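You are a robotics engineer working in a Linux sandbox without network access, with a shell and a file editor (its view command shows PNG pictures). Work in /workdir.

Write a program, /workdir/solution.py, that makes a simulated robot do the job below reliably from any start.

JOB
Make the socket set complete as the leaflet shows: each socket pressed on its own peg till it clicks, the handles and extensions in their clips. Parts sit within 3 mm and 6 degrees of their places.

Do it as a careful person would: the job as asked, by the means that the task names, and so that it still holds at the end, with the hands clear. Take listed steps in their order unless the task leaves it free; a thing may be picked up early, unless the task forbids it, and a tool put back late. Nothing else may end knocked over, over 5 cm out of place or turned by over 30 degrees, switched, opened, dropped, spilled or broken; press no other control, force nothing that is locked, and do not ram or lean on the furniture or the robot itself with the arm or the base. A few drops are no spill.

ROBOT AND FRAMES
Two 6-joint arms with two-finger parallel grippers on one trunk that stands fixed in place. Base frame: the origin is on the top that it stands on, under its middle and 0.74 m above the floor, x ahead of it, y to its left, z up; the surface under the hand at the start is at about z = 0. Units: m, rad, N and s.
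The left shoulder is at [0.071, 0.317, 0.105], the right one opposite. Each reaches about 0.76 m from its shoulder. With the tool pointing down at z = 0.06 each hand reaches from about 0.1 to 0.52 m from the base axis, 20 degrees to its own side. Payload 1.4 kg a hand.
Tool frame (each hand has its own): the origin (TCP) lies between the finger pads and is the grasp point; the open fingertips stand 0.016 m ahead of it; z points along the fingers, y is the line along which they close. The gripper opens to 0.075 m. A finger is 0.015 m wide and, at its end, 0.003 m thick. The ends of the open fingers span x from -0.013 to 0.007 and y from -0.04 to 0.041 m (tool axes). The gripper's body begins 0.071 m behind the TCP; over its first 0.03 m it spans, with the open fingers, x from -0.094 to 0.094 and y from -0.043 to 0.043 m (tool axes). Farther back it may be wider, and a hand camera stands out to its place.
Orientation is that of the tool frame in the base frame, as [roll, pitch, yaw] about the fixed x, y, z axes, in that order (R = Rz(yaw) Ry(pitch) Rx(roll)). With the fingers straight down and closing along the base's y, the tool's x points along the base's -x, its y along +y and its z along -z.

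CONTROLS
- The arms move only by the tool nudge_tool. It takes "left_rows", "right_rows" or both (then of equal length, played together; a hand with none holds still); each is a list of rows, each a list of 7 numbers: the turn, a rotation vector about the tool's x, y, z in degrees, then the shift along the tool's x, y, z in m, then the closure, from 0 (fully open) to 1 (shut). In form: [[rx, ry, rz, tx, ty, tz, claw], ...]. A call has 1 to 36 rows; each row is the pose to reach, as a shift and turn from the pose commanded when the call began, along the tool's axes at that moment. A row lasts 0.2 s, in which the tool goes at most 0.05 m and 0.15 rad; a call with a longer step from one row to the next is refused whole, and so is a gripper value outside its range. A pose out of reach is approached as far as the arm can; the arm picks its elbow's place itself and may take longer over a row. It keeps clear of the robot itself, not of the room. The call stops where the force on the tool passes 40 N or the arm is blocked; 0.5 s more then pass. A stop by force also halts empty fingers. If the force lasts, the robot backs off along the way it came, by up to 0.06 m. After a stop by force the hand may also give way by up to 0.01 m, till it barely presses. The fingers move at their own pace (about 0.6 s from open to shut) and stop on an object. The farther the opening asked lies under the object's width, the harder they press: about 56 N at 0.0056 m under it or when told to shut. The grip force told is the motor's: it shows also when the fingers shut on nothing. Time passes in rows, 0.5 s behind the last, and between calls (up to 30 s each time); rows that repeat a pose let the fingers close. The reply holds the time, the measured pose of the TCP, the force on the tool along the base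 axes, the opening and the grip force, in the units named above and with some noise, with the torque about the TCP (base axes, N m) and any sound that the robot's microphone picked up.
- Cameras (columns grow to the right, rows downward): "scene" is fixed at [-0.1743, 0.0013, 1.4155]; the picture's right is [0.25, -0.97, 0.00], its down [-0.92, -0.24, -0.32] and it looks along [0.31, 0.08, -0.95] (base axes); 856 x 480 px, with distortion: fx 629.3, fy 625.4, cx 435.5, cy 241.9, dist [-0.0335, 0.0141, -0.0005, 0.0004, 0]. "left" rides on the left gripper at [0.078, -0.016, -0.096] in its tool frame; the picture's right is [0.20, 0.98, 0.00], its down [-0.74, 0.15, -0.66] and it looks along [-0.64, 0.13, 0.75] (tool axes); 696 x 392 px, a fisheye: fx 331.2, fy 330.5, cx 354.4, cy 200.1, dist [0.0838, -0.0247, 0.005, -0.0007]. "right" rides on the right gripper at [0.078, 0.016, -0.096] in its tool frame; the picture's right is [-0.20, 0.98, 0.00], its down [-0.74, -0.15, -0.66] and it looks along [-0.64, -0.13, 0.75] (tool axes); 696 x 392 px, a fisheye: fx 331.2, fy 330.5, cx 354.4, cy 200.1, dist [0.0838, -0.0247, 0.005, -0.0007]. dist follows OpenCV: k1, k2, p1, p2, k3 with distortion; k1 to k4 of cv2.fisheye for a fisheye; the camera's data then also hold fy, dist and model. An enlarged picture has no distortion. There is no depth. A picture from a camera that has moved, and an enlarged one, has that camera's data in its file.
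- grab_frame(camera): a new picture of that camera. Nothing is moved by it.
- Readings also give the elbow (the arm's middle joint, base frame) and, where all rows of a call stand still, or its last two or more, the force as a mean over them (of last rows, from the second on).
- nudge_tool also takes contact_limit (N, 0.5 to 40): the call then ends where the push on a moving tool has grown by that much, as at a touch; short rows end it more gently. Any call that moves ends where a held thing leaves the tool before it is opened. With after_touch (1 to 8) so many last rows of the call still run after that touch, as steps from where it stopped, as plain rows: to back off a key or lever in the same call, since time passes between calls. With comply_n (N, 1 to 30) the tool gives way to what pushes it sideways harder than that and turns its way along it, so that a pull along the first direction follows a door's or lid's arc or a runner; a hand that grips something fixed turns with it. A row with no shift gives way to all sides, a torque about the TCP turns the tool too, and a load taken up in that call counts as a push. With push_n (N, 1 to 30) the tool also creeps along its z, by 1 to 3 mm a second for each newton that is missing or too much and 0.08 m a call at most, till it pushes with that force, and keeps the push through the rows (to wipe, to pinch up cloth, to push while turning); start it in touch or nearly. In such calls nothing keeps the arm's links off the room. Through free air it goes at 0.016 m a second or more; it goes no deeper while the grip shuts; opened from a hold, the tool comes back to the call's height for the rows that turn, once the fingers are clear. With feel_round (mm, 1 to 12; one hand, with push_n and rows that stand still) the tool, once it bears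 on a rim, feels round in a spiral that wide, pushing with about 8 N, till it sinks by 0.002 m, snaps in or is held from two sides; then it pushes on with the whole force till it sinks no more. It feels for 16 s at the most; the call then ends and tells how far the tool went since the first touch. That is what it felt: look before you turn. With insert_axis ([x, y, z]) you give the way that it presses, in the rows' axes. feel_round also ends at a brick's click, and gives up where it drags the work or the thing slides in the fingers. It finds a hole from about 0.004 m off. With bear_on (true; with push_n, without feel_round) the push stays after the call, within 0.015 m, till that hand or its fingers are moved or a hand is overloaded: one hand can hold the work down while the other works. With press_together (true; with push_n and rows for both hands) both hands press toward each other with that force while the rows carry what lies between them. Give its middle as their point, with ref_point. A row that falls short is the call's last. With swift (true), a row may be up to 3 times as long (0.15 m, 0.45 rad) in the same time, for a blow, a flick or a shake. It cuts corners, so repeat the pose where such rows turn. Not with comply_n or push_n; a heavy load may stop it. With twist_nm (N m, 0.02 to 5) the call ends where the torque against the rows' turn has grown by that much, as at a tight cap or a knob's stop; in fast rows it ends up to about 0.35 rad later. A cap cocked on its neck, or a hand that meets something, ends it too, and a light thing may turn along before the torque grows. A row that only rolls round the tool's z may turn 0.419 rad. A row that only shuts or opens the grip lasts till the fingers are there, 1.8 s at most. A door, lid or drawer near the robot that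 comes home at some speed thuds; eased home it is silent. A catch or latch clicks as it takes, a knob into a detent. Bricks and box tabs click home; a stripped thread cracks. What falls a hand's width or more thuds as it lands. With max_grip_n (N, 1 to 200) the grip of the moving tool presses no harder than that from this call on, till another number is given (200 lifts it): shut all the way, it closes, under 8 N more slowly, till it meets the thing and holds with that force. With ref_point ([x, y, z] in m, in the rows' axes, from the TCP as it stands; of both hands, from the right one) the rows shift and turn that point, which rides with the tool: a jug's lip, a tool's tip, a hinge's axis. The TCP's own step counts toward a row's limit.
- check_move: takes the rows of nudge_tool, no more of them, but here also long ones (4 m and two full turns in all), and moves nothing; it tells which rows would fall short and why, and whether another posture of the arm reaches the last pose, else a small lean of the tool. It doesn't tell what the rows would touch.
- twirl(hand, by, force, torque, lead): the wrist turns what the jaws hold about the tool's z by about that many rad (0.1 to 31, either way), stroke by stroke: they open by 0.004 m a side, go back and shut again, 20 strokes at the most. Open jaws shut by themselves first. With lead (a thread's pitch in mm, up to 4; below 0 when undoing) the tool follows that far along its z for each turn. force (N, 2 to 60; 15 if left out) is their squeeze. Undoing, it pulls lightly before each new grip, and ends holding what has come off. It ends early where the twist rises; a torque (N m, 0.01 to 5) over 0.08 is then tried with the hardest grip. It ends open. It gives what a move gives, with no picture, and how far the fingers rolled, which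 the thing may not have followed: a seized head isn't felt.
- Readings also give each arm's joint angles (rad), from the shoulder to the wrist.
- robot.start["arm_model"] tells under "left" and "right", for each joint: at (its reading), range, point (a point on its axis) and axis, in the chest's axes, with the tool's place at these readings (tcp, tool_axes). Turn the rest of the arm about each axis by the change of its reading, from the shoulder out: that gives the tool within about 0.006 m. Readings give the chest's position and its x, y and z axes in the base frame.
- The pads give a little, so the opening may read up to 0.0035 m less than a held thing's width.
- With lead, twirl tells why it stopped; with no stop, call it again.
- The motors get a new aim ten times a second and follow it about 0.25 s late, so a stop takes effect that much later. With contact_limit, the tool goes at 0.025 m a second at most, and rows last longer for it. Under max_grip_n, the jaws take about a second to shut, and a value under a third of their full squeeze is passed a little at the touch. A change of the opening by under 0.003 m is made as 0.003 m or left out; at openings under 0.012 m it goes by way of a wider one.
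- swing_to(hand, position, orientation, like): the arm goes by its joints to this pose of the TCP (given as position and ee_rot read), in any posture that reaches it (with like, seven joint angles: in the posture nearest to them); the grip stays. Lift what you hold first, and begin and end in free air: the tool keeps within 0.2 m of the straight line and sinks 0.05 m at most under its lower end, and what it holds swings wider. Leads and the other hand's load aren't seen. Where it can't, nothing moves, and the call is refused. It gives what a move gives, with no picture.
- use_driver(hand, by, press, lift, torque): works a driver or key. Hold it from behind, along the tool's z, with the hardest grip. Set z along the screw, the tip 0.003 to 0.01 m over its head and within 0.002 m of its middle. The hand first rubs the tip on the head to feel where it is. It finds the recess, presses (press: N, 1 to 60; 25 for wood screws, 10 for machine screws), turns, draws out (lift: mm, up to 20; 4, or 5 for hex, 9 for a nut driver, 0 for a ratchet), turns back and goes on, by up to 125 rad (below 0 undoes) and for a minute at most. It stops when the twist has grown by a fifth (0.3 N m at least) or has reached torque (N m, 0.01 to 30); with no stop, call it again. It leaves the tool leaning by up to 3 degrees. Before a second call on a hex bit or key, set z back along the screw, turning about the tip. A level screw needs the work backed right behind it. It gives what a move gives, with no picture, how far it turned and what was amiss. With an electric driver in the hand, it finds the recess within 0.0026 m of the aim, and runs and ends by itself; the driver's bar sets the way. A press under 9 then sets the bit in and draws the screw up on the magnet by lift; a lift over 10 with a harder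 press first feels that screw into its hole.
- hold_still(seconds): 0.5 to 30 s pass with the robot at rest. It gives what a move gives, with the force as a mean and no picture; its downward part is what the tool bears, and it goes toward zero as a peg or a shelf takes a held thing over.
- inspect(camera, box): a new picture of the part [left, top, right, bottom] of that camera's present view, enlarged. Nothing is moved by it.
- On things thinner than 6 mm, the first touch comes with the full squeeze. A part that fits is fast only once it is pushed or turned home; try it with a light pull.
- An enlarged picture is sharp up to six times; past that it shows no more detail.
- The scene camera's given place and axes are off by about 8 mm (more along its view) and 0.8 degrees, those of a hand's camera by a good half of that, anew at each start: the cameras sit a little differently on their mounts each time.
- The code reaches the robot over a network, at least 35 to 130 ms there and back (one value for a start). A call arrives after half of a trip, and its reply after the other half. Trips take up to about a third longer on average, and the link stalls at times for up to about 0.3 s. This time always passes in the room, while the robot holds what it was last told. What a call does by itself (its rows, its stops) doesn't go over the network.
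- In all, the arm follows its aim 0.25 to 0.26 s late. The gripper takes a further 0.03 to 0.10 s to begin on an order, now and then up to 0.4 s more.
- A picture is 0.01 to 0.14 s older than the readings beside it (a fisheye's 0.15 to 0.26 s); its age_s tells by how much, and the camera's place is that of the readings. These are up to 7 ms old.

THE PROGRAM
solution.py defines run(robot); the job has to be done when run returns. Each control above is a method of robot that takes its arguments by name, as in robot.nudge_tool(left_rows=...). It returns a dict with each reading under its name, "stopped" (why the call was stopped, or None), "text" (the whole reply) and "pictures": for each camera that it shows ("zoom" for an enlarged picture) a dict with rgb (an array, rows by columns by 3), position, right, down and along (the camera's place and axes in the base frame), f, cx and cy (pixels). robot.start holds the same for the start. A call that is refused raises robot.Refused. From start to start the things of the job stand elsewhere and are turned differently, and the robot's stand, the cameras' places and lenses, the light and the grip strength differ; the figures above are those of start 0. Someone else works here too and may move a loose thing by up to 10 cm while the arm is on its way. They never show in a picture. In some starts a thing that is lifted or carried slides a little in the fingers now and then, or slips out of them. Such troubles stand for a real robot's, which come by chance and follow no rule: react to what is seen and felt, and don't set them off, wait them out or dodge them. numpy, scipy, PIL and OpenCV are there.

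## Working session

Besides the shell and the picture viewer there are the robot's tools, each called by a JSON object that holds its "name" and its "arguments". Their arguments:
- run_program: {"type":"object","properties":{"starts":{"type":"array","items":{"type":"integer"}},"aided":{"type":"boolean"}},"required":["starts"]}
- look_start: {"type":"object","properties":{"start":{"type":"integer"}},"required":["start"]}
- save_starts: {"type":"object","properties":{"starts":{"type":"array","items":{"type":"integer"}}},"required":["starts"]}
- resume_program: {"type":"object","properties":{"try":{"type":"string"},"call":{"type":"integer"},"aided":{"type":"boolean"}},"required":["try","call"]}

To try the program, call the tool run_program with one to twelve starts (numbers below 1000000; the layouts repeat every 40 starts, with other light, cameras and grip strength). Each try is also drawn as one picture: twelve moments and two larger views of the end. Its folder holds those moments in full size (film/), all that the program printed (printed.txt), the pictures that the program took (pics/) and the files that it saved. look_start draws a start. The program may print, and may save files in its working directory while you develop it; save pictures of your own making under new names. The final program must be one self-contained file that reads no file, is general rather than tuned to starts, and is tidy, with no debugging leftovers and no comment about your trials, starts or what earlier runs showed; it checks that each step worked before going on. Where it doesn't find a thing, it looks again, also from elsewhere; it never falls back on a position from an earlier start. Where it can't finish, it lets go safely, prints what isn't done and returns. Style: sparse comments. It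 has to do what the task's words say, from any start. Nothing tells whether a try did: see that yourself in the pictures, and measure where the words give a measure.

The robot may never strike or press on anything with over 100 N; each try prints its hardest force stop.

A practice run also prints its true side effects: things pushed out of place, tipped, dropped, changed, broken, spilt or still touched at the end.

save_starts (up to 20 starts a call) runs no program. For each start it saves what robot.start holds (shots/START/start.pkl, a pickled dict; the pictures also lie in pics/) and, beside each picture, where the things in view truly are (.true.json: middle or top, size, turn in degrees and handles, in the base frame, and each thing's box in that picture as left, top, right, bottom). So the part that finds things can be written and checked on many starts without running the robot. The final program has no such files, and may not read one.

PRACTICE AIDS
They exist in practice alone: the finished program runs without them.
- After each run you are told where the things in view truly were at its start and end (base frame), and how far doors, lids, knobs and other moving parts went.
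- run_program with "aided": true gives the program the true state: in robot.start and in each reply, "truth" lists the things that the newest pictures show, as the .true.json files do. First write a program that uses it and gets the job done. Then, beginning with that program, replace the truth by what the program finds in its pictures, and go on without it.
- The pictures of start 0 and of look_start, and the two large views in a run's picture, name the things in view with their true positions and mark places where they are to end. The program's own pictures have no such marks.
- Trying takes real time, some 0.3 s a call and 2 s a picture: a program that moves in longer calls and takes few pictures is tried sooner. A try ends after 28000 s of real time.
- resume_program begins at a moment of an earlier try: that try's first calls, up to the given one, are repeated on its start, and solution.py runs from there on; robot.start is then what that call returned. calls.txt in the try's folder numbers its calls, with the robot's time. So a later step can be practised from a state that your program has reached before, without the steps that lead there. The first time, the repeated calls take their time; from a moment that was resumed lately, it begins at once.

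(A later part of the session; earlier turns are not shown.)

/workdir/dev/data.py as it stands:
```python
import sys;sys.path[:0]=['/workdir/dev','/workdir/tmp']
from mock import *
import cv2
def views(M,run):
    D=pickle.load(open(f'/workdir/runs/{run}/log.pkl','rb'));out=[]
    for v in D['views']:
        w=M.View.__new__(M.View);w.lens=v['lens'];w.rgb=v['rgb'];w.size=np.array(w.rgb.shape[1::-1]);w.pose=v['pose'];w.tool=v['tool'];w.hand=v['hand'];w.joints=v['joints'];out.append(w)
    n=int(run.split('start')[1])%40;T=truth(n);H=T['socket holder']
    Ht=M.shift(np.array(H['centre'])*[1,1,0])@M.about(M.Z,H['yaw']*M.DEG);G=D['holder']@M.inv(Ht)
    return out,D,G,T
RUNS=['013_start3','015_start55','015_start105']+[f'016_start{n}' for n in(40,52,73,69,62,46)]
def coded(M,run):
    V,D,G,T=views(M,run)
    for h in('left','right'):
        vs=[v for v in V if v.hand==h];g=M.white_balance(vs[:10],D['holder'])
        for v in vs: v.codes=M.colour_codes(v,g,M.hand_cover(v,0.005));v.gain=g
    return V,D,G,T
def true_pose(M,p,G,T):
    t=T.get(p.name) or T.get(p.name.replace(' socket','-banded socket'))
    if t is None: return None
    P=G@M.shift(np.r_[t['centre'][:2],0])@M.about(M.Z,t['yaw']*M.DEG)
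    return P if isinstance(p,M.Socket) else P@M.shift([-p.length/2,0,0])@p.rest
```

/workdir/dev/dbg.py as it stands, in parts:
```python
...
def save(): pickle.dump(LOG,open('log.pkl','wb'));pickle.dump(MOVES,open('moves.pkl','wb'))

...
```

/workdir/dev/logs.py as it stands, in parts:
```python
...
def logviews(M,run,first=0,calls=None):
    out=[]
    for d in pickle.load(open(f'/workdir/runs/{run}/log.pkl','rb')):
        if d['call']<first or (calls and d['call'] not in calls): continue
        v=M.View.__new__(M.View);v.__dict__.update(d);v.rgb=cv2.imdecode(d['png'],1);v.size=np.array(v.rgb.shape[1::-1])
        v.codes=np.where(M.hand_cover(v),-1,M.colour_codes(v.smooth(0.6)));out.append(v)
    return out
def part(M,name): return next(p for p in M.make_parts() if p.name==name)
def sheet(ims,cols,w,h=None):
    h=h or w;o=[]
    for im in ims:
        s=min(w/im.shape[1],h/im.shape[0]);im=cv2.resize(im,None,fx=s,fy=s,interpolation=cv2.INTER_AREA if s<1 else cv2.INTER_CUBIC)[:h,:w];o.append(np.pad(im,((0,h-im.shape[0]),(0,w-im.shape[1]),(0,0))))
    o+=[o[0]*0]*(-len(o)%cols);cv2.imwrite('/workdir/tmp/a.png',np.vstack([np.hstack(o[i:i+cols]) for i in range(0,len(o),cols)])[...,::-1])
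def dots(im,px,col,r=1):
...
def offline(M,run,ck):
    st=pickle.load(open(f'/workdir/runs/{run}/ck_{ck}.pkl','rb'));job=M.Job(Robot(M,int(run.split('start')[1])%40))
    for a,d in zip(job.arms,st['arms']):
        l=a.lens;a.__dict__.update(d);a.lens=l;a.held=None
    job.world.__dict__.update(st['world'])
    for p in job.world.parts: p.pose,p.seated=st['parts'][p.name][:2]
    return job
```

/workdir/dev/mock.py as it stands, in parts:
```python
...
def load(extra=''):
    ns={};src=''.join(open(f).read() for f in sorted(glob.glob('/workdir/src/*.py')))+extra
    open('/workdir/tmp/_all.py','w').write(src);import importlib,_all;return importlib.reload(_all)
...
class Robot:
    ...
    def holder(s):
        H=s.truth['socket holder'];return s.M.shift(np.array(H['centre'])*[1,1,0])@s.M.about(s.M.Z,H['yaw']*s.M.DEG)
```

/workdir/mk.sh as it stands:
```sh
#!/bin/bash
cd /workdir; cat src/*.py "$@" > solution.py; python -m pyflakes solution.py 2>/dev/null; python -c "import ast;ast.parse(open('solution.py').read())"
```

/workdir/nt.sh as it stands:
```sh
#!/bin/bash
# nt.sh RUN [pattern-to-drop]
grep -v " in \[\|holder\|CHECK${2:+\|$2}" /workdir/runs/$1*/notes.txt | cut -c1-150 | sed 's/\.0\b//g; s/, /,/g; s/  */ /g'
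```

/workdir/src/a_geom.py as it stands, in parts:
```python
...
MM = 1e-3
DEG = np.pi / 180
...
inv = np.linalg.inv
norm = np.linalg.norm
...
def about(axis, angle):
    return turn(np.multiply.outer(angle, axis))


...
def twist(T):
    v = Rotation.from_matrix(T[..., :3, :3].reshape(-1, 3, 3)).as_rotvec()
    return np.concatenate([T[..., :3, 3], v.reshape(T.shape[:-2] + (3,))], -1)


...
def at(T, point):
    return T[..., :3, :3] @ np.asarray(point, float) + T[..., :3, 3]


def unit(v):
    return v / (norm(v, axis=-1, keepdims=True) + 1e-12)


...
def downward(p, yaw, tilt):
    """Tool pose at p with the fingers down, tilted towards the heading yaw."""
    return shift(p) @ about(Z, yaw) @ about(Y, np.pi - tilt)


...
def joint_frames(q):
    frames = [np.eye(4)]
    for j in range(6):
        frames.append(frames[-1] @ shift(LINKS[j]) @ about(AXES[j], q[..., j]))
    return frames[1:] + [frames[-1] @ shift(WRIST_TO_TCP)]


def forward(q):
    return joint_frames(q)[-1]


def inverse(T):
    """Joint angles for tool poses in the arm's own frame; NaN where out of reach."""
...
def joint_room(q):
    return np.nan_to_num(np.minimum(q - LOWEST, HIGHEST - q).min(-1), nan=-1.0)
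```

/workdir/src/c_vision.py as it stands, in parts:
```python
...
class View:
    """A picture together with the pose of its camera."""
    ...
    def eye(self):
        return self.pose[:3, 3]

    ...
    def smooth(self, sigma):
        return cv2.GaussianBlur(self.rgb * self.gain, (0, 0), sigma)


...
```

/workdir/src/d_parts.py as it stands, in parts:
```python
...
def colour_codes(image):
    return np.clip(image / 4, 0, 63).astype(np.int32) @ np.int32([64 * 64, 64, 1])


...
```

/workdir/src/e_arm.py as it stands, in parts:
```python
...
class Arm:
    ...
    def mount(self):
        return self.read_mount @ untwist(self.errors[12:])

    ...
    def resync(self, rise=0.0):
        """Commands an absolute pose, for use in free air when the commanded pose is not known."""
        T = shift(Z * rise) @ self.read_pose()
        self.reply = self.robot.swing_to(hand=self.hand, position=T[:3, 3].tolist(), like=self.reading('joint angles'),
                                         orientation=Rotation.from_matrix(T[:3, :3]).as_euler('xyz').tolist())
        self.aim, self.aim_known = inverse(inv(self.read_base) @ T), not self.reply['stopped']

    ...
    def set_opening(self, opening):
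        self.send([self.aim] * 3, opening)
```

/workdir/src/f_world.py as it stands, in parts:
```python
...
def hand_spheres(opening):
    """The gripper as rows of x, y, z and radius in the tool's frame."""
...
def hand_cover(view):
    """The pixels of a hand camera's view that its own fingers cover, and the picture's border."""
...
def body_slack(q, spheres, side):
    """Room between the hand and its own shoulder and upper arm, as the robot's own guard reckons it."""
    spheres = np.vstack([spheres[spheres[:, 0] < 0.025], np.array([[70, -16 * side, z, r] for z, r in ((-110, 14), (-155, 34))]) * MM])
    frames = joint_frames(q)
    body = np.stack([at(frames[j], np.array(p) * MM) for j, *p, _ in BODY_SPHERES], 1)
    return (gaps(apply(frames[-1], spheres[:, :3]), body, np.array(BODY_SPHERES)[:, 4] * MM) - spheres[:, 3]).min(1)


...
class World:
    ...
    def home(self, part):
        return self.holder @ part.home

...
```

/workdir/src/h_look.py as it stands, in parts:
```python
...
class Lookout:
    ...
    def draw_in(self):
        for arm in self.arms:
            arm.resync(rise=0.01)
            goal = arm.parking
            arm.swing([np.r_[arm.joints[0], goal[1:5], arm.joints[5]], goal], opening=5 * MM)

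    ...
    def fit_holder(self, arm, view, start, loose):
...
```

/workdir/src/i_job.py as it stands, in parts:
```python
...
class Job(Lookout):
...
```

```bash
cd /workdir && ./nt.sh 035_start46 'VS\|down\|push\|snap\|hold\|identify' | sed -n 4,30p | cut -c1-170; cat > tmp/t_b.py <<'EOF'
import sys;sys.path[:0]=['/workdir/dev']
from logs import *
M=load();from _all import *
np.set_printoptions(precision=2,suppress=True,linewidth=200)
for run,a,b,op in(('035_start52',110,116,.058),('035_start46',125,175,.055)):
  for m in pickle.load(open(f'/workdir/runs/{run}/moves.pkl','rb')):
    if a<m['call']<b: print(m['call'],m['hand'],m['q'],m['a'],[(body_slack(np.array([q]),hand_spheres(op),1 if m['hand']=='left' else -1)[0]*1e3).round(1) for q in(m['q'],m['a'])])
EOF
ls runs/035_start46/; python tmp/t_b.py 2>&1 | tail -22; grep -l check_move dev/*.py; ls tmp | tr '\n' ' '
```

```text
137 LEG orange socket right 12.82 home
141 spot orange socket 0.83 0 [1.2,1.2,0]
142 TEXT nudge_tool right hand out of reach,approached as far as the arm can: row 2 (row 2: the arm would meet the robot's body; short by 0.004 m
143 TEXT nudge_tool right hand out of reach,approached as far as the arm can: row 2 (row 2: the arm would meet the robot's body; short by 0.003 m
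145 TEXT nudge_tool right hand out of reach,approached as far as the arm can: row 2 (row 2: the arm would meet the robot's body; short by 0.009 m
146 width right -41.9 [-0.8,-0.3,-22.7] [-0,-160,-0]
147 TROUBLE missed the orange socket
150 TOUR the right arm stopped: short of its aim
161 LEG orange socket right 12.74 home
164 spot orange socket 0.83 0 [1.2,0,0]
165 TEXT nudge_tool right hand out of reach,approached as far as the arm can: row 1 (row 1: the arm would meet the robot's body; short by 0.015 m
166 TEXT nudge_tool right hand out of reach,approached as far as the arm can: row 3 (row 3: the arm would meet the robot's body; short by 0.004 m
167 TROUBLE the right arm stopped: short of its aim
167 LEG orange socket right 11.43 home
169 spot orange socket 0.83 0 [0,1.3,0]
170 TEXT nudge_tool right hand out of reach,approached as far as the arm can: row 2 (row 2: the arm would meet the robot's body; short by 0.006 m
171 TEXT nudge_tool right hand out of reach,approached as far as the arm can: row 2 (row 2: the arm would meet the robot's body; short by 0.004 m
173 TEXT nudge_tool right hand out of reach,approached as far as the arm can: row 2 (row 2: the arm would meet the robot's body; short by 0.008 m
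174 width right -41.9 [0.6,3.3,-22] [-0,-160,-0]
175 TROUBLE missed the orange socket
178 TOUR the right arm stopped: short of its aim
187 LEG orange socket right 10.14 home
188 TEXT nudge_tool stopped in row 30 (right hand): the arm was blocked (arm near the robot's body); the commanded pose is now the measured one
189 TROUBLE the right arm stopped: stopped in row 30 (right hand): the arm was blocked (arm near the robot's body); the commanded pose is now the meas
189 LEG orange socket right 11.75 home
190 TEXT nudge_tool right hand out of reach,approached as far as the arm can: row 32 (row 32: the arm would meet the robot's body; short by 0.003
191 TROUBLE the right arm stopped: short of its aim
calls.txt
ck_115.pkl
ck_137.pkl
ck_213.pkl
ck_234.pkl
ck_279.pkl
ck_301.pkl
ck_321.pkl
ck_346.pkl
ck_368.pkl
ck_388.pkl
ck_412.pkl
film
film.png
notes.txt
pics
printed.txt
solution.py
111 left [ 0.56 -0.38  2.36  1.35  0.1  -0.52] [ 0.56 -0.39  2.37  1.34  0.11 -0.54] [np.float64(5.8), np.float64(6.0)]
113 left [ 0.56 -0.38  2.37  1.34  0.1  -0.53] [ 0.56 -0.34  2.48  1.21  0.11 -0.54] [np.float64(5.2), np.float64(0.6)]
114 left [ 0.56 -0.38  2.37  1.34  0.1  -0.53] [ 0.56 -0.33  2.49  1.2   0.11 -0.5 ] [np.float64(3.9), np.float64(-1.0)]
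115 left [ 0.56 -0.38  2.35  1.36  0.1  -0.52] [ 0.56 -0.38  2.35  1.36  0.1  -0.52] [np.float64(5.3), np.float64(5.3)]
Traceback (most recent call last):
  File "/workdir/tmp/t_b.py", line 6, in <module>
    for m in pickle.load(open(f'/workdir/runs/{run}/moves.pkl','rb')):
                         ~~~~^^^^^^^^^^^^^^^^^^^^^^^^^^^^^^^^^^^^^^^
FileNotFoundError: [Errno 2] No such file or directory: '/workdir/runs/035_start46/moves.pkl'
_all.py a.png armshape.py ba.py c1.py c2.py c3.py c4.py c5.py cal.pkl cal1.py cal2.py cal3.py e1.py e2.py e3.py e4.py e5.py ed.py geo.py grip.py hys.pkl hys.py hys2.py kfit.py kfit2.py kin.py leaf.py m1.py m10.py m11.py m2.py m3.py m4.py m5.py m6.py m7.py m8.py m9.py mont.py notes.txt o.txt o1.txt o2.txt pnp.pkl probe.pkl q.pkl rect.py room.py s1.py sheet.py sheet0.png sheet16.png sheet24.png sheet32.png sheet8.png stats.py stiff.py t1.py t2.py t3.py t4.py t5.py t6.py t7.py t8.py t9.py t_b.py t_chk.py t_f2.py t_f3.py t_fall.py t_look.py t_plan.py t_scene.py tr.py ws.py 
```

```bash
cd /workdir && cat > dev/x3.py <<'EOF'
def run(robot):
    job=Job(robot);job.draw_in();rng=np.random.default_rng(0);out=[];t=time.time()
    for arm,op,n in((job.arms[0],.058,260),(job.arms[0],.025,200),(job.arms[1],.005,140),(job.arms[1],.045,100)):
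        arm.resync();arm.set_opening(op);k=0
        while k<n:
            b,z,yaw,tilt,roll=rng.uniform([-1.3,-.095,-1.9,-.55,-.15],[1.3,.06,1.9,.8,.15])
            if rng.random()<.5: z=rng.uniform(-.085,-.02)
            r=np.r_[.3,np.linspace(.235,.065,35)]
            T=downward(np.c_[r*np.cos(b),r*np.sin(b),z+0*r],b+yaw,tilt)@about(X,roll);q=inverse(T);ok=joint_room(q)>.02
            m=np.argmin(np.r_[ok,False])
            if m<6 or body_slack(q[m-1:m],hand_spheres(op),arm.side)[0]>.02: continue
            k+=1;mv=twist(inv(forward(arm.aim))@T[:m])
            try: txt=robot.check_move(**{arm.hand+'_rows':np.c_[mv[:,3:]/DEG,mv[:,:3],np.full(m,1-op/.075)].tolist()})['text']
            except robot.Refused as e: txt='REFUSED '+str(e)
            out.append((arm.side,op,q[:m],txt))
    pickle.dump(out,open('guard.pkl','wb'));print(time.time()-t)
EOF
./mk.sh dev/dbg.py dev/x3.py
```

```text
(no output)
```

{"name": "run_program", "arguments": {"starts": [52], "aided": true}}

```text
start 52: the program ran to its end; ended at 46 s after 712 calls; force stops 0; side effects: none; picture: runs/036_start52/film.png
truly, at the start (base frame, m): socket holder middle [0.288, 0.084, 0.018], turned -87.0 degrees; ratchet handle middle [0.264, 0.569, 0.017], turned 1.0 degrees; short extension middle [0.348, -0.236, 0.01], turned -82.0 degrees; long extension middle [0.319, -0.367, 0.009], turned -16.0 degrees; spinner handle middle [0.401, 0.398, 0.013], turned -90.0 degrees; red-banded socket middle [0.153, 0.314, 0.021], turned -91.0 degrees; orange-banded socket middle [0.175, -0.294, 0.021], turned -22.0 degrees; yellow-banded socket middle [0.276, 0.388, 0.021], turned 103.0 degrees; green-banded socket middle [0.287, -0.234, 0.021], turned 74.0 degrees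; teal-banded socket middle [0.335, 0.473, 0.019], turned -135.0 degrees; blue-banded socket middle [0.083, -0.076, 0.019], turned -67.0 degrees; purple-banded socket middle [0.152, 0.418, 0.019], turned 9.0 degrees; pink-banded socket middle [0.39, -0.149, 0.019], turned 156.0 degrees; brown-banded socket middle [0.218, 0.399, 0.019], turned -54.0 degrees; white-banded socket middle [0.133, -0.156, 0.019], turned -71.0 degrees; black-banded socket middle [0.219, 0.472, 0.019], turned 74.0 degrees
truly, at the end (base frame, m): socket holder middle [0.288, 0.084, 0.018], turned -87.0 degrees; ratchet handle middle [0.264, 0.569, 0.017], turned 1.0 degrees; short extension middle [0.348, -0.236, 0.01], turned -82.0 degrees; long extension middle [0.319, -0.367, 0.009], turned -16.0 degrees; spinner handle middle [0.401, 0.398, 0.013], turned -90.0 degrees; red-banded socket middle [0.153, 0.314, 0.021], turned -91.0 degrees; orange-banded socket middle [0.175, -0.294, 0.021], turned -22.0 degrees; yellow-banded socket middle [0.276, 0.388, 0.021], turned 103.0 degrees; green-banded socket middle [0.287, -0.234, 0.021], turned 74.0 degrees; teal-banded socket middle [0.335, 0.473, 0.019], turned -135.0 degrees; blue-banded socket middle [0.083, -0.076, 0.019], turned -67.0 degrees; purple-banded socket middle [0.152, 0.418, 0.019], turned 9.0 degrees; pink-banded socket middle [0.39, -0.149, 0.019], turned 156.0 degrees; brown-banded socket middle [0.218, 0.399, 0.019], turned -54.0 degrees; white-banded socket middle [0.133, -0.156, 0.019], turned -71.0 degrees; black-banded socket middle [0.219, 0.472, 0.019], turned 74.0 degrees
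153.56514501571655
```

```bash
cd /workdir && python - <<'EOF'
import pickle,re,collections
D=pickle.load(open('runs/036_start52/guard.pkl','rb'))
for d in D[:4]: print(len(d[2]),d[3][:420],'\n')
print(collections.Counter(re.sub(r'[\d.]+','#',m) for d in D for m in re.findall(r'row \d+: ([^;)]*)',d[3])[:1]))
EOF
```

```text
36 left hand would fall short: row 28, 29, 30, 31, 32, 33, 34, 35, 36 (row 28: the arm would meet the robot's body; short by 0.007 m and 0.0 rad; no clear posture reaches the last pose from here) 

33 left hand would fall short: row 7, 8, 9, 10, 11, 12, 13, 14, 15, 16, 17, 18, 19, 20, 21, 22, 23, 24, 25, 26, 27, 28, 29, 30, 31, 32, 33 (row 7: the arm would meet the robot's body; short by 0.003 m and 0.0 rad; no clear posture reaches the last pose from here) 

32 left hand would fall short: row 21, 22, 23, 24, 25, 26, 27, 28, 29, 30, 31, 32 (row 21: the arm would meet the robot's body; short by 0.004 m and 0.0 rad; no clear posture reaches the last pose from here) 

36 left hand would fall short: row 30, 31, 32, 33, 34, 35, 36 (row 30: the arm would meet the robot's body; short by 0.005 m and 0.0 rad; no clear posture reaches the last pose from here) 

Counter({"the arm would meet the robot's body": 649, 'joint # at its end (# is at the shoulder': 2})
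```

```bash
cd /workdir && cat > tmp/guard.py <<'EOF'
import sys,re;sys.path[:0]=['/workdir/dev']
from logs import *
M=load();from _all import *
np.set_printoptions(precision=1,suppress=True,linewidth=200)
D=pickle.load(open('runs/036_start52/guard.pkl','rb'));B=[]
for side,op,q,txt in D:
    m=re.search(r"\(row (\d+): the arm would meet the robot's body; short by ([\d.]+) m",txt)
    if not m or int(m[1])<3: continue
    k=int(m[1])-1;d=float(m[2]);f=np.clip(d/.005,0,1.5)
    B.append((side,op,q[k]+(q[k-1]-q[k])*f))
side,op,Q=map(np.array,zip(*B))
if __name__=='__main__':
  for o in np.unique(op):
    k=op==o;s=body_slack(Q[k],hand_spheres(o),side[k][0])/MM;print(o,k.sum(),np.percentile(s,[0,5,25,50,75,95,100]))
  import matplotlib;matplotlib.use('Agg');import matplotlib.pyplot as P
  T=forward(Q);s=np.array([body_slack(q[None],hand_spheres(o),sd)[0] for sd,o,q in B])/MM
  f,ax=P.subplots(2,3,figsize=(15,8));pitch=np.pi-Q[:,1:4].sum(1)
  for a,(x,n) in zip(ax.flat,((T[:,2,3],'z'),(Q[:,5],'q6'),(pitch,'pitch'),(Q[:,4],'q5'),(Q[:,2],'q3'),(Q[:,3],'q4'))): a.scatter(x,s,c=op,s=9);a.set_title(n)
  P.tight_layout();P.savefig('tmp/a.png',dpi=80)
EOF
python tmp/guard.py
```

```text
0.005 124 [-39.4 -22.8  -9.4  -3.4   0.9   7.7  19. ]
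0.025 183 [-49.5 -17.3  -7.1  -1.3   2.7  19.2  33.1]
0.045 90 [-49.6 -15.2  -4.7   0.5   7.2  22.3  40.7]
0.058 250 [-33.8 -15.9  -4.5   1.8   8.   19.7  48.8]Traceback (most recent call last):
  File "/workdir/tmp/guard.py", line 15, in <module>
    import matplotlib;matplotlib.use('Agg');import matplotlib.pyplot as P
    ^^^^^^^^^^^^^^^^^
ModuleNotFoundError: No module named 'matplotlib'
```

View /workdir/tmp/a.png

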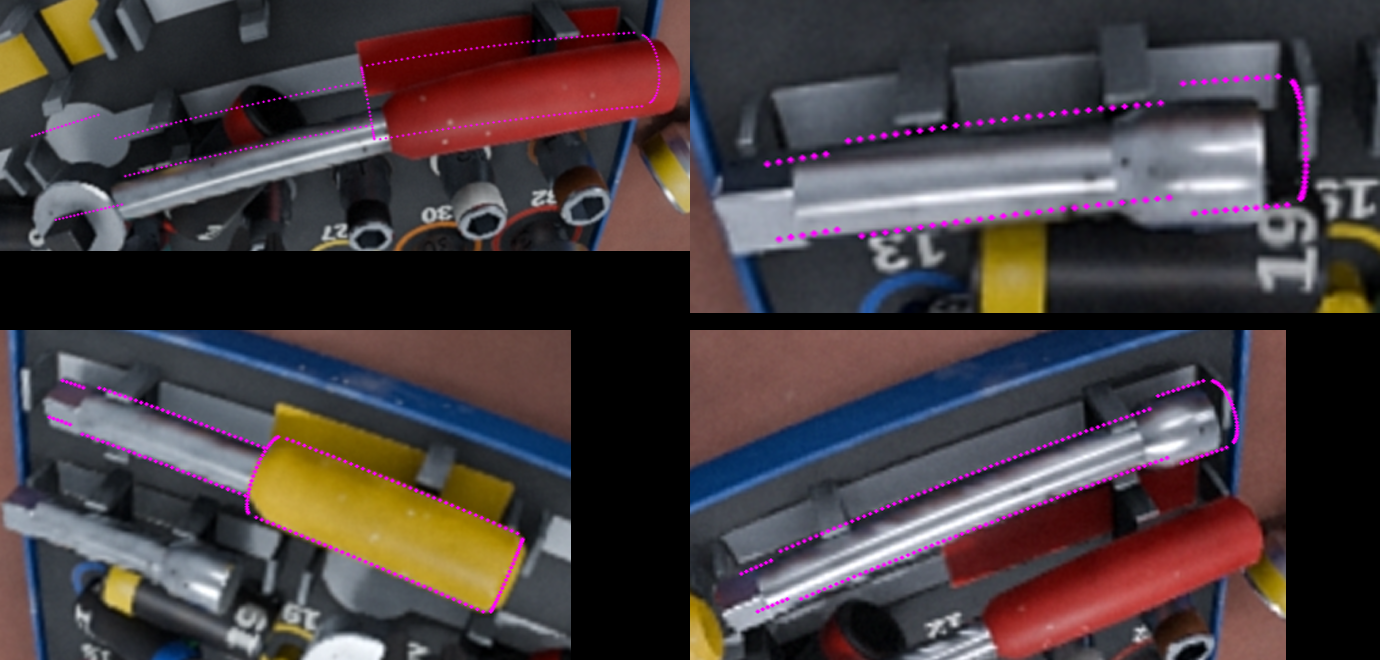

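```bash
cd /workdir && cat > tmp/guard2.py <<'EOF'
from guard import *
T=forward(Q);s=np.array([body_slack(q[None],hand_spheres(o),sd)[0] for sd,o,q in B])/MM;pitch=np.pi-Q[:,1:4].sum(1)
F=joint_frames(Q);loc=(inv(F[0])@T)
for i in np.r_[np.argsort(-s)[:14],np.argsort(s)[:8]]:
    print(round(s[i]),side[i],op[i],'q',np.round(Q[i],2).tolist(),'pitch',pitch[i].round(2),'tcp',np.round(loc[i,:3,3]/MM).tolist())
EOF
cd tmp && sed -i "s#'runs/#'/workdir/runs/#" guard.py && python guard2.py
```

```text
49 1 0.058 q [1.52, -0.25, 2.51, 1.04, 0.56, 1.78] pitch -0.16 tcp [154.0, -51.0, -90.0]
48 1 0.058 q [1.73, -0.06, 2.44, 0.99, 0.24, -0.78] pitch -0.23 tcp [136.0, -70.0, -88.0]
46 1 0.058 q [-1.38, -0.41, 2.55, 0.98, 0.03, 1.59] pitch 0.02 tcp [160.0, 39.0, -80.0]
41 -1 0.045 q [-1.48, 0.16, 2.25, 1.22, -0.11, 0.41] pitch -0.48 tcp [124.0, 35.0, -73.0]
35 -1 0.045 q [0.77, 0.13, 2.26, 1.28, -0.19, 0.41] pitch -0.52 tcp [114.0, 49.0, -58.0]
34 1 0.058 q [-1.33, -0.35, 2.43, 1.19, 0.2, 1.78] pitch -0.13 tcp [150.0, 9.0, -64.0]
33 1 0.025 q [1.49, -0.28, 2.46, 1.08, -0.06, -0.91] pitch -0.12 tcp [127.0, -25.0, -75.0]
33 1 0.058 q [1.05, -0.53, 2.61, 0.97, -0.42, -1.51] pitch 0.09 tcp [149.0, 28.0, -81.0]
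31 1 0.058 q [-1.26, -0.43, 2.38, 1.3, -0.23, -1.81] pitch -0.11 tcp [144.0, -4.0, -41.0]
29 1 0.058 q [1.3, -0.35, 2.6, 0.91, 0.1, -1.08] pitch -0.01 tcp [133.0, -56.0, -95.0]
27 1 0.025 q [-1.13, -0.34, 2.54, 1.1, -0.17, -1.73] pitch -0.16 tcp [133.0, -15.0, -89.0]
26 1 0.058 q [1.27, 0.01, 2.37, 1.16, 0.19, -0.47] pitch -0.39 tcp [110.0, -51.0, -72.0]
26 1 0.058 q [1.89, -0.1, 2.38, 1.26, 0.35, -0.91] pitch -0.4 tcp [109.0, -90.0, -42.0]
26 -1 0.045 q [-0.86, -0.42, 2.57, 1.02, 0.05, -1.32] pitch -0.03 tcp [133.0, -51.0, -80.0]
-50 -1 0.045 q [0.13, -0.94, 2.89, 0.44, 0.11, 0.15] pitch 0.75 tcp [188.0, -12.0, -85.0]
-50 1 0.025 q [-0.46, -0.8, 2.79, 0.53, 0.21, 0.48] pitch 0.62 tcp [187.0, -16.0, -80.0]
-44 -1 0.045 q [-0.32, -0.84, 2.88, 0.4, -0.42, -0.34] pitch 0.7 tcp [186.0, 54.0, -87.0]
-43 1 0.025 q [0.5, -1.03, 2.78, 0.77, -0.43, -0.49] pitch 0.62 tcp [151.0, 51.0, -61.0]
-42 1 0.025 q [-0.51, -0.7, 2.75, 0.66, 0.47, 0.64] pitch 0.44 tcp [162.0, -51.0, -84.0]
-39 -1 0.005 q [0.88, -0.74, 2.73, 0.6, -0.34, -0.56] pitch 0.55 tcp [183.0, 33.0, -73.0]
-34 -1 0.005 q [-1.12, -0.95, 2.72, 0.65, 0.26, 0.36] pitch 0.73 tcp [185.0, -27.0, -42.0]
-34 1 0.058 q [-0.22, -1.1, 2.73, 0.78, -0.35, -0.49] pitch 0.74 tcp [164.0, 37.0, -36.0]
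```

```bash
cd /workdir/tmp && cat > guard3.py <<'EOF'
from guard import *
import time
F=joint_frames(Q);T=F[-1];frames=[np.eye(4)+0*T,F[0],F[1]];REL=[inv(f)@T for f in frames]
fing=np.array([[3,3,12,2],[-10,8,-20,8],[-85,15,-55,8],[0,15,-52,8]],float)
body=np.array([[-90,36,-80,12],[0,36,-80,12],[-44,0,-150,32]],float)
cam=np.array([[80,16,-105,20],[75,16,-150,25],[70,-10,-110,15]],float)
boxes=np.array([[0,-105,37,102,3,8],[0,-70,30,30,35,15],[10,-20,25,30,30,12],[0,130,22,25,130,15],[0,0,20,35,20,15]],float) # x,z,hx,hy,hz,r
FR=[0,0,1,2,2]
p0=np.r_[fing.ravel(),body.ravel(),cam.ravel(),boxes.ravel()]
def split(p): return p[:16].reshape(-1,4),p[16:28].reshape(-1,4),p[28:40].reshape(-1,4),p[40:].reshape(-1,6)
def model(p,parts=False):
    f,b,c,bx=split(p);n=len(Q);S=[]
    for s in(1,-1):
        a=np.tile(f,(n,1,1));a[:,:,1]=s*(op[:,None]*500+a[:,:,1]);S.append(a)
        a=np.tile(b,(n,1,1));a[:,:,1]*=s;S.append(a)
    a=np.tile(c,(n,1,1));a[:,:,1]*=-side[:,None];S.append(a);S=np.concatenate(S,1)
    P=[S[...,:3]@R[:,:3,:3].swapaxes(1,2)+R[:,None,:3,3]*1e3 for R in REL];out=[]
    for j,(x,z,hx,hy,hz,r) in zip(FR,bx):
        e=abs(P[j]-[x,0,z])-[hx,hy,hz];out.append(norm(np.maximum(e,0),axis=-1)+np.minimum(e.max(-1),0)-r-S[...,3])
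    out=np.array(out)
    return out if parts else out.min((0,2))
if __name__=='__main__':
  best=None;rng=np.random.default_rng(int(sys.argv[1]));t=time.time()
  while time.time()-t<200:
    x=p0 if best is None else best.x+rng.normal(0,7,len(p0))*(rng.random(len(p0))<.5)
    r=least_squares(lambda p:np.r_[model(p),(p-p0)*.06],x,loss='soft_l1',f_scale=1.5,max_nfev=25)
    if best is None or r.cost<best.cost: best=r
  print(best.cost,np.percentile(model(best.x),[0,1,5,25,50,75,95,99,100]));[print(np.round(a).astype(int).tolist()) for a in split(best.x)];np.save(f'guard{sys.argv[1]}.npy',best.x)
  o=model(best.x,True);k=o.transpose(1,0,2).reshape(len(Q),-1).argmin(1);print(np.bincount(k,minlength=o.shape[0]*o.shape[2]).reshape(o.shape[0],-1))
EOF
export OMP_NUM_THREADS=1 OPENBLAS_NUM_THREADS=1; python guard3.py 0 > g0.txt & python guard3.py 1 > g1.txt; wait; cat g0.txt g1.txt
```

```text
734.5094252130261 [-6.4 -5.1 -3.  -1.1 -0.   1.1  2.9  4.8  6.3]
[[0, -3, 5, 11], [-29, 1, -27, 15], [-6, 14, -66, 16], [0, 11, -38, 9]]
[[-55, 41, -78, 10], [-7, 33, -80, 11], [-45, 2, -167, 34]]
[[80, 19, -113, 19], [79, 7, -122, 11], [59, -1, -113, 2]]
[[-3, -69, 25, 102, 22, 6], [11, -63, 43, 108, 30, -15], [6, -18, 19, 41, 34, 8], [-8, 122, 21, 6, 142, 23], [-3, 21, 13, 0, 23, 38]]
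[[ 15   5   1   5   0   0   0  16   3   2   6   0   0   0   0   0   0]
 [ 24  10   3  11   0   0   0  14   5   1   5   2   0   0  13   0   0]
 [  0   0   0   1   0   0   0   0   0   0   0   0   0   0   7   7   0]
 [  1   0   4   0   1   2   0   0   0   5   0   0   2   0  32   3   1]
 [  4   5  58  28   7  31   0   8   4  66  35   6  26   0 136  23   3]]
819.5978799806574 [-11.7  -6.1  -3.7  -1.1  -0.    1.1   3.2   4.6   8.5]
[[1, -2, -1, 26], [-25, 24, -9, 5], [-35, -3, -58, 45], [2, 20, -52, 23]]
[[-90, 36, -80, 12], [0, 43, -69, 16], [-44, 0, -150, 32]]
[[95, 30, -109, 18], [97, 9, -113, 16], [115, 12, -111, 5]]
[[-14, -59, 28, 79, 2, 13], [0, -70, 30, -10, 35, 7], [-7, -27, 8, 36, 23, 21], [-12, 130, 10, 4, 130, 20], [1, 23, -19, -5, 25, 48]]
[[41  9  8 15  0  0  0 29  2  7 11  0  0  0  9  6  4]
 [ 0  0  0  0  0  0  0  0  0  0  0  0  0  0  3  0  0]
 [ 0  0  0  1  0  0  0  0  0  0  1  0  0  0  6 10  0]
 [ 0  0  0  0  0  0  0  0  0  0  0  0  0  0 17  4 11]
 [16  4 11 80  0 31  0 25  2 17 78  0 27  0 79 47 36]]
```

```bash
cd /workdir/tmp && cat > guard4.py <<'EOF'
from guard import *
import time
F=joint_frames(Q);T=F[-1];REL=[T,inv(F[1])@T]
# x,y,z,r ; kinds: finger(+-,opening) body(+-) camera(side)
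H=np.array([[0,-3,5,11],[-29,1,-27,15],[-6,14,-60,16],[-55,41,-78,10],[-7,33,-80,11],[-45,2,-167,34],[80,19,-113,19],[79,7,-125,11]],float)
boxes=np.array([[-3,-69,25,102,22,6],[0,0,12,12,40,32],[-8,122,21,6,142,23]],float);FR=[0,1,1]
p0=np.r_[H.ravel(),boxes.ravel()]
def model(p):
    h,bx=p[:32].reshape(-1,4),p[32:].reshape(-1,6);n=len(Q);S=[]
    for s in(1,-1):
        a=np.tile(h[:6],(n,1,1));a[:,:3,1]+=op[:,None]*500;a[:,:,1]*=s;S.append(a)
    a=np.tile(h[6:],(n,1,1));a[:,:,1]*=-side[:,None];S.append(a);S=np.concatenate(S,1)
    P=[S[...,:3]@R[:,:3,:3].swapaxes(1,2)+R[:,None,:3,3]*1e3 for R in REL];out=[]
    for j,(x,z,hx,hy,hz,r) in zip(FR,bx):
        e=abs(P[j]-[x,0,z])-np.abs([hx,hy,hz]);out.append(norm(np.maximum(e,0),axis=-1)+np.minimum(e.max(-1),0)-r-S[...,3])
    return np.min(out,(0,2))
def res(p): m=model(p);return np.r_[np.where(m>0,1.5*m,m),(p-p0)*.06]
best=None;rng=np.random.default_rng(int(sys.argv[1]));t=time.time()
while time.time()-t<100:
    x=p0 if best is None else best.x+rng.normal(0,7,len(p0))*(rng.random(len(p0))<.4)
    r=least_squares(res,x,loss='soft_l1',f_scale=3,max_nfev=25)
    if best is None or r.cost<best.cost: best=r
x=np.round(best.x);print(best.cost,np.percentile(model(x),[0,1,5,25,50,75,95,99,100]),x[:32].reshape(-1,4).astype(int).tolist(),x[32:].reshape(-1,6).astype(int).tolist())
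EOF
export OMP_NUM_THREADS=1 OPENBLAS_NUM_THREADS=1; python guard4.py 0 > g0.txt & python guard4.py 1 > g1.txt; wait; cat g0.txt g1.txt; cd ..; ./nt.sh 035_start40 | grep -A12 -m1 'LEG grey' | cut -c1-120;  ./nt.sh 035_start46 'identify'| grep -A42 -m1 'LEG black' | cut -c1-110 | grep -v 'push 1'
```

```text
1755.9874500840926 [-10.3  -6.8  -4.5  -1.7  -0.2   1.2   3.1   4.9   8.8] [[-1, -2, -3, 15], [-35, -3, -59, 32], [0, 16, -55, 14], [-55, 31, -77, 17], [-5, 38, -75, 9], [-47, -6, -177, 32], [84, 19, -112, 18], [73, 0, -111, 3]] [[-3, -77, 20, 83, 24, 21], [-9, 22, 8, 0, 23, 46], [-15, 115, 30, -9, 144, 18]]
1736.5624201291675 [-11.3  -7.3  -5.   -2.2  -0.7   0.7   2.8   4.3   8.7] [[-1, -2, -3, 19], [-36, -3, -59, 36], [-1, 16, -55, 18], [-36, 53, -79, -1], [-4, 39, -76, 12], [-45, 2, -167, 33], [72, -1, -111, 6], [84, 19, -112, 22]] [[-3, -59, 20, 82, 6, 18], [-7, 22, 7, 0, 23, 42], [-8, 117, 22, -9, 145, 15]]
345 LEG grey socket left 7.75 home
347 spot grey socket 0.28 0 [0.6,-2.5,0]
347 TROUBLE the grey socket is no longer where it was
363 identify grey socket [8.4,1.7]
363 LEG grey socket left 7.38 home
367 spot grey socket 0.31 0 [-2.5,5.6,0]
367 VS est [412.2,-29.5,-12] true [417.4,-28.6,-12] tilt 0 yaw 133
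370 width left -3.04 [-0.8,-0.8,-0.1] [-0,-140,-0]
373 hold 37 0.42 [0.1,-0.1,-0.1] [-3.1,-0.6,1.1]
375 VS est [-0.5,0.6,26.3]
380 TEXT nudge_tool stopped in row 5 (left hand): the held thing left the tool; the commanded pose is now the measured o
381 TROUBLE something slipped out of the left hand
389 identify grey socket [2.3,2.3]
412 LEG black socket left 14.46 home
416 spot black socket 0.81 0 [1.2,1.9,0]
416 VS est [-245.4,-22.4,-12] true [-243.9,-23.2,-12] tilt 0 yaw 93
419 width left -1.5 [-0.6,0.2,0.8] [-0,-170,-0]
422 hold 67 0.69 [-0.1,-0.8,0] [-1.7,0.5,0.5]
424 VS est [-0.1,0.1,22.8] true [0.3,-2.4,24] tilt 1 yaw 41
427 down [-0.7,-0.5,10.5] [5.4,-2.1,11.8]
431 hold 72 0.75 [-0.1,-0.9,0] [-0.6,0.1,0.1]
433 VS est [0.1,0,22.8] true [0.3,-2.4,24] tilt 1 yaw 42
435 down [-0.7,1.5,10] [4.4,-2.7,11.2]
438 TEXT nudge_tool stopped in row 2 (left hand): the force on the tool passed its limit at 40 N (the readings
439 push 25 [-20.4,9.7,-6.8] [-0.8,-0.2,0.8]
442 hold 22 0.22 [-0.1,-0,0] [-0.2,1.6,-0.6]
444 VS est [-1.2,0.8,21.5] true [3.9,5.8,30] tilt 47 yaw 57
446 down [-0.4,-0.9,0.4] [0.5,0,2.2]
450 push 25 [2,-4.5,-7.4] [-0.5,1,3.9]
457 TROUBLE the black socket does not click home
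457 LEG black socket left 14.31 home
459 spot black socket 0.11 0 [-4.4,-1.9,0]
459 TROUBLE the black socket is no longer where it was
599 TROUBLE the black socket is not to be found
744 TROUBLE the black socket is not to be found
889 TROUBLE the black socket is not to be found
1032 TROUBLE the black socket is not to be found
1172 TROUBLE the black socket is not to be found
1316 TROUBLE the black socket is not to be found
```

```bash
cd /workdir && cat > tmp/hold_data.py <<'EOF'
import sys;sys.path[:0]=['/workdir/dev']
from logs import *
M=load();from _all import *
M.note=lambda *a,**k:0
for run in sys.argv[1:]:
    cks=sorted(int(f.split('_')[-1][:-4]) for f in glob.glob(f'runs/{run}/ck_*.pkl'));job=offline(M,run,cks[0]);w=job.world;out=[]
    L=pickle.load(open(f'runs/{run}/log.pkl','rb'));last={}
    for d in L:
        for t in d['truth']: last[t['name']]=t
    calls=[c for a,b in zip(L,L[1:]) if a['zoom'] and a['held'] and 'socket' in a['held'] for c in(a['call'],b['call'])];del L
    V=logviews(M,run,calls=calls);H=last['socket holder'];R=(w.holder@about(Z,-H['yaw']*DEG))[:3,:3]
    for z,v in zip(V[::2],V[1::2]):
        p=next(q for q in w.parts if q.name==z.held);n=p.name.replace(' socket','-banded socket');t=next((t for t in v.truth if t['name']==n),None)
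        if t is None or not v.held or abs(last[n]['centre'][2]-.012-p.length/2)>.002: continue
        arm=job.arms[v.hand=='right'];mount=inv(v.tool)@v.pose
        for q in w.parts:q.pose=v.parts[q.name][0]
        arm.held,arm.hold=p,v.hold;f=job.fit_holder(arm,v,w.holder,False);arm.held=None
        if f is None: continue
        cam=w.holder@inv(f.pose)@v.pose;c=at(w.home(p),Z*p.length/2)+R@(np.subtract(t['centre'],last[n]['centre'])*[1,1,0]+Z*(t['centre'][2]-.012-p.length/2))
        out.append(dict(run=run,view={k:x for k,x in z.__dict__.items() if k not in('rgb','codes','parts','truth')},name=p.name,c=at(mount@inv(cam),c),tilt=t['tilt'],up=(mount@inv(cam))[:3,2],fit=v.hold))
    pickle.dump(out,open(f'tmp/hold_{run}.pkl','wb'));print(run,len(out))
EOF
python tmp/hold_data.py 035_start40 035_start55; cat > tmp/hold_eval.py <<'EOF'
import sys;sys.path[:0]=['/workdir/dev']
from logs import *
M=load();from _all import *
np.set_printoptions(precision=1,suppress=True,linewidth=200)
D=[d for f in sorted(glob.glob('/workdir/tmp/hold_0*.pkl')) for d in pickle.load(open(f,'rb'))]
for d in D:
    v=M.View.__new__(M.View);v.__dict__.update(d['view']);v.rgb=cv2.imdecode(v.png,1);v.size=np.array(v.rgb.shape[1::-1]);v.codes=np.where(M.hand_cover(v),-1,M.colour_codes(v.smooth(0.6)));d['v']=v;d['p']=part(M,d['name'])
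def err(d,hold):
    v=d['v'];e=at(hold,Z*d['p'].length/2)-d['c'];s=unit(d['c']-at(inv(v.tool),v.eye));a=unit(np.cross(Y,s));return np.array([e@s,e@a,e@np.cross(s,a)])/MM
if __name__=='__main__':
    for d in D: print(d['run'][-2:],d['v'].call,d['v'].hand[0],d['name'][:6],'prior',err(d,d['v'].hold),'fit',err(d,d['fit']),'tilt',d['tilt'],round(np.degrees(np.arccos(d['fit'][:3,2]@d['up'])),1),'y',round(d['c'][1]/MM,1))
EOF
python tmp/hold_eval.py
```

```text
035_start40 14
035_start55 12
40 117 l red so prior [ 1.  -0.  -0.2] fit [-0.   0.1 -0.3] tilt 1 0.5 y 0.1
40 137 l orange prior [7.3 0.8 0.4] fit [1.9 0.7 1. ] tilt 0 1.2 y -1.0
40 155 l yellow prior [ 1.6 -0.3 -0.1] fit [ 0.4 -0.3  0. ] tilt 2 0.5 y -0.1
40 176 l green  prior [ 3.6 -1.  -0.3] fit [-0.4  0.2 -0.2] tilt 1 0.3 y 0.0
40 185 l green  prior [-0.7  1.  -0.7] fit [-0.8  1.  -0.7] tilt 1 0.4 y 0.6
40 205 l teal s prior [ 2.6 -0.6 -0.4] fit [ 2.2  0.  -0.5] tilt 2 0.3 y 0.2
40 214 l teal s prior [ 2.8 -0.2 -0.3] fit [ 2.  -0.2 -0.1] tilt 1 0.2 y 0.0
40 222 l teal s prior [ 1.4 -0.3 -0. ] fit [ 0.5 -0.1 -0.1] tilt 0 0.2 y 0.0
40 241 r blue s prior [0.8 0.8 0.4] fit [-0.   0.1  0.4] tilt 0 0.6 y -0.3
40 262 l purple prior [ 0.7  0.3 -0.2] fit [-0.4  0.2 -0.2] tilt 1 0.2 y 0.1
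40 281 r pink s prior [0.7 1.3 0.2] fit [ 0.1 -0.   0.1] tilt 1 0.3 y -0.2
40 301 l brown  prior [0.2 0.3 0.5] fit [0.1 0.1 0.3] tilt 3 0.2 y -0.5
40 318 l white  prior [-1.   0.9  1.1] fit [ 0.2 -0.9  0.7] tilt 0 0.2 y -1.0
40 336 l black  prior [0.9 0.8 0.2] fit [ 1.4 -0.2  0.1] tilt 1 0.2 y -0.3
55 125 r red so prior [0.8 0.1 0.2] fit [ 1.5 -1.7  0.4] tilt 0 0.4 y -0.2
55 147 r orange prior [-0.   1.3  0.4] fit [-0.6  0.4  0.5] tilt 1 0.1 y -0.4
55 168 r yellow prior [3.  0.  0.5] fit [ 0.5 -0.5  0.5] tilt 1 0.3 y -0.1
55 185 r green  prior [ 1.5  0.1 -0.1] fit [-0.3 -0.1  0.1] tilt 0 0.5 y 0.3
55 204 r teal s prior [6.4 0.5 1.1] fit [ 1.5 -0.8  0.9] tilt 0 0.2 y -0.3
55 226 r blue s prior [ 2.5 -1.2  0.1] fit [ 1.6 -0.   0.1] tilt 0 0.3 y 0.2
55 247 r purple prior [2.  2.2 0.5] fit [0.2 0.8 0.6] tilt 1 0.2 y -0.3
55 267 r pink s prior [1.4 1.3 0.3] fit [1.4 0.6 0.3] tilt 1 0.4 y -0.2
55 286 r brown  prior [-1.4  1.3 -0.1] fit [-1.3 -0.4  0.3] tilt 1 0.4 y -0.1
55 304 r white  prior [ 1.3  0.5 -0.1] fit [ 0.1 -0.1 -0.1] tilt 1 0.4 y 0.2
55 324 r black  prior [ 3.9  1.9 -0. ] fit [ 3.5 -0.1 -0.2] tilt 1 0.8 y 0.5
55 335 r black  prior [4.7 0.2 0. ] fit [ 2.7 -0.1 -0. ] tilt 0 0.4 y 0.4
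```

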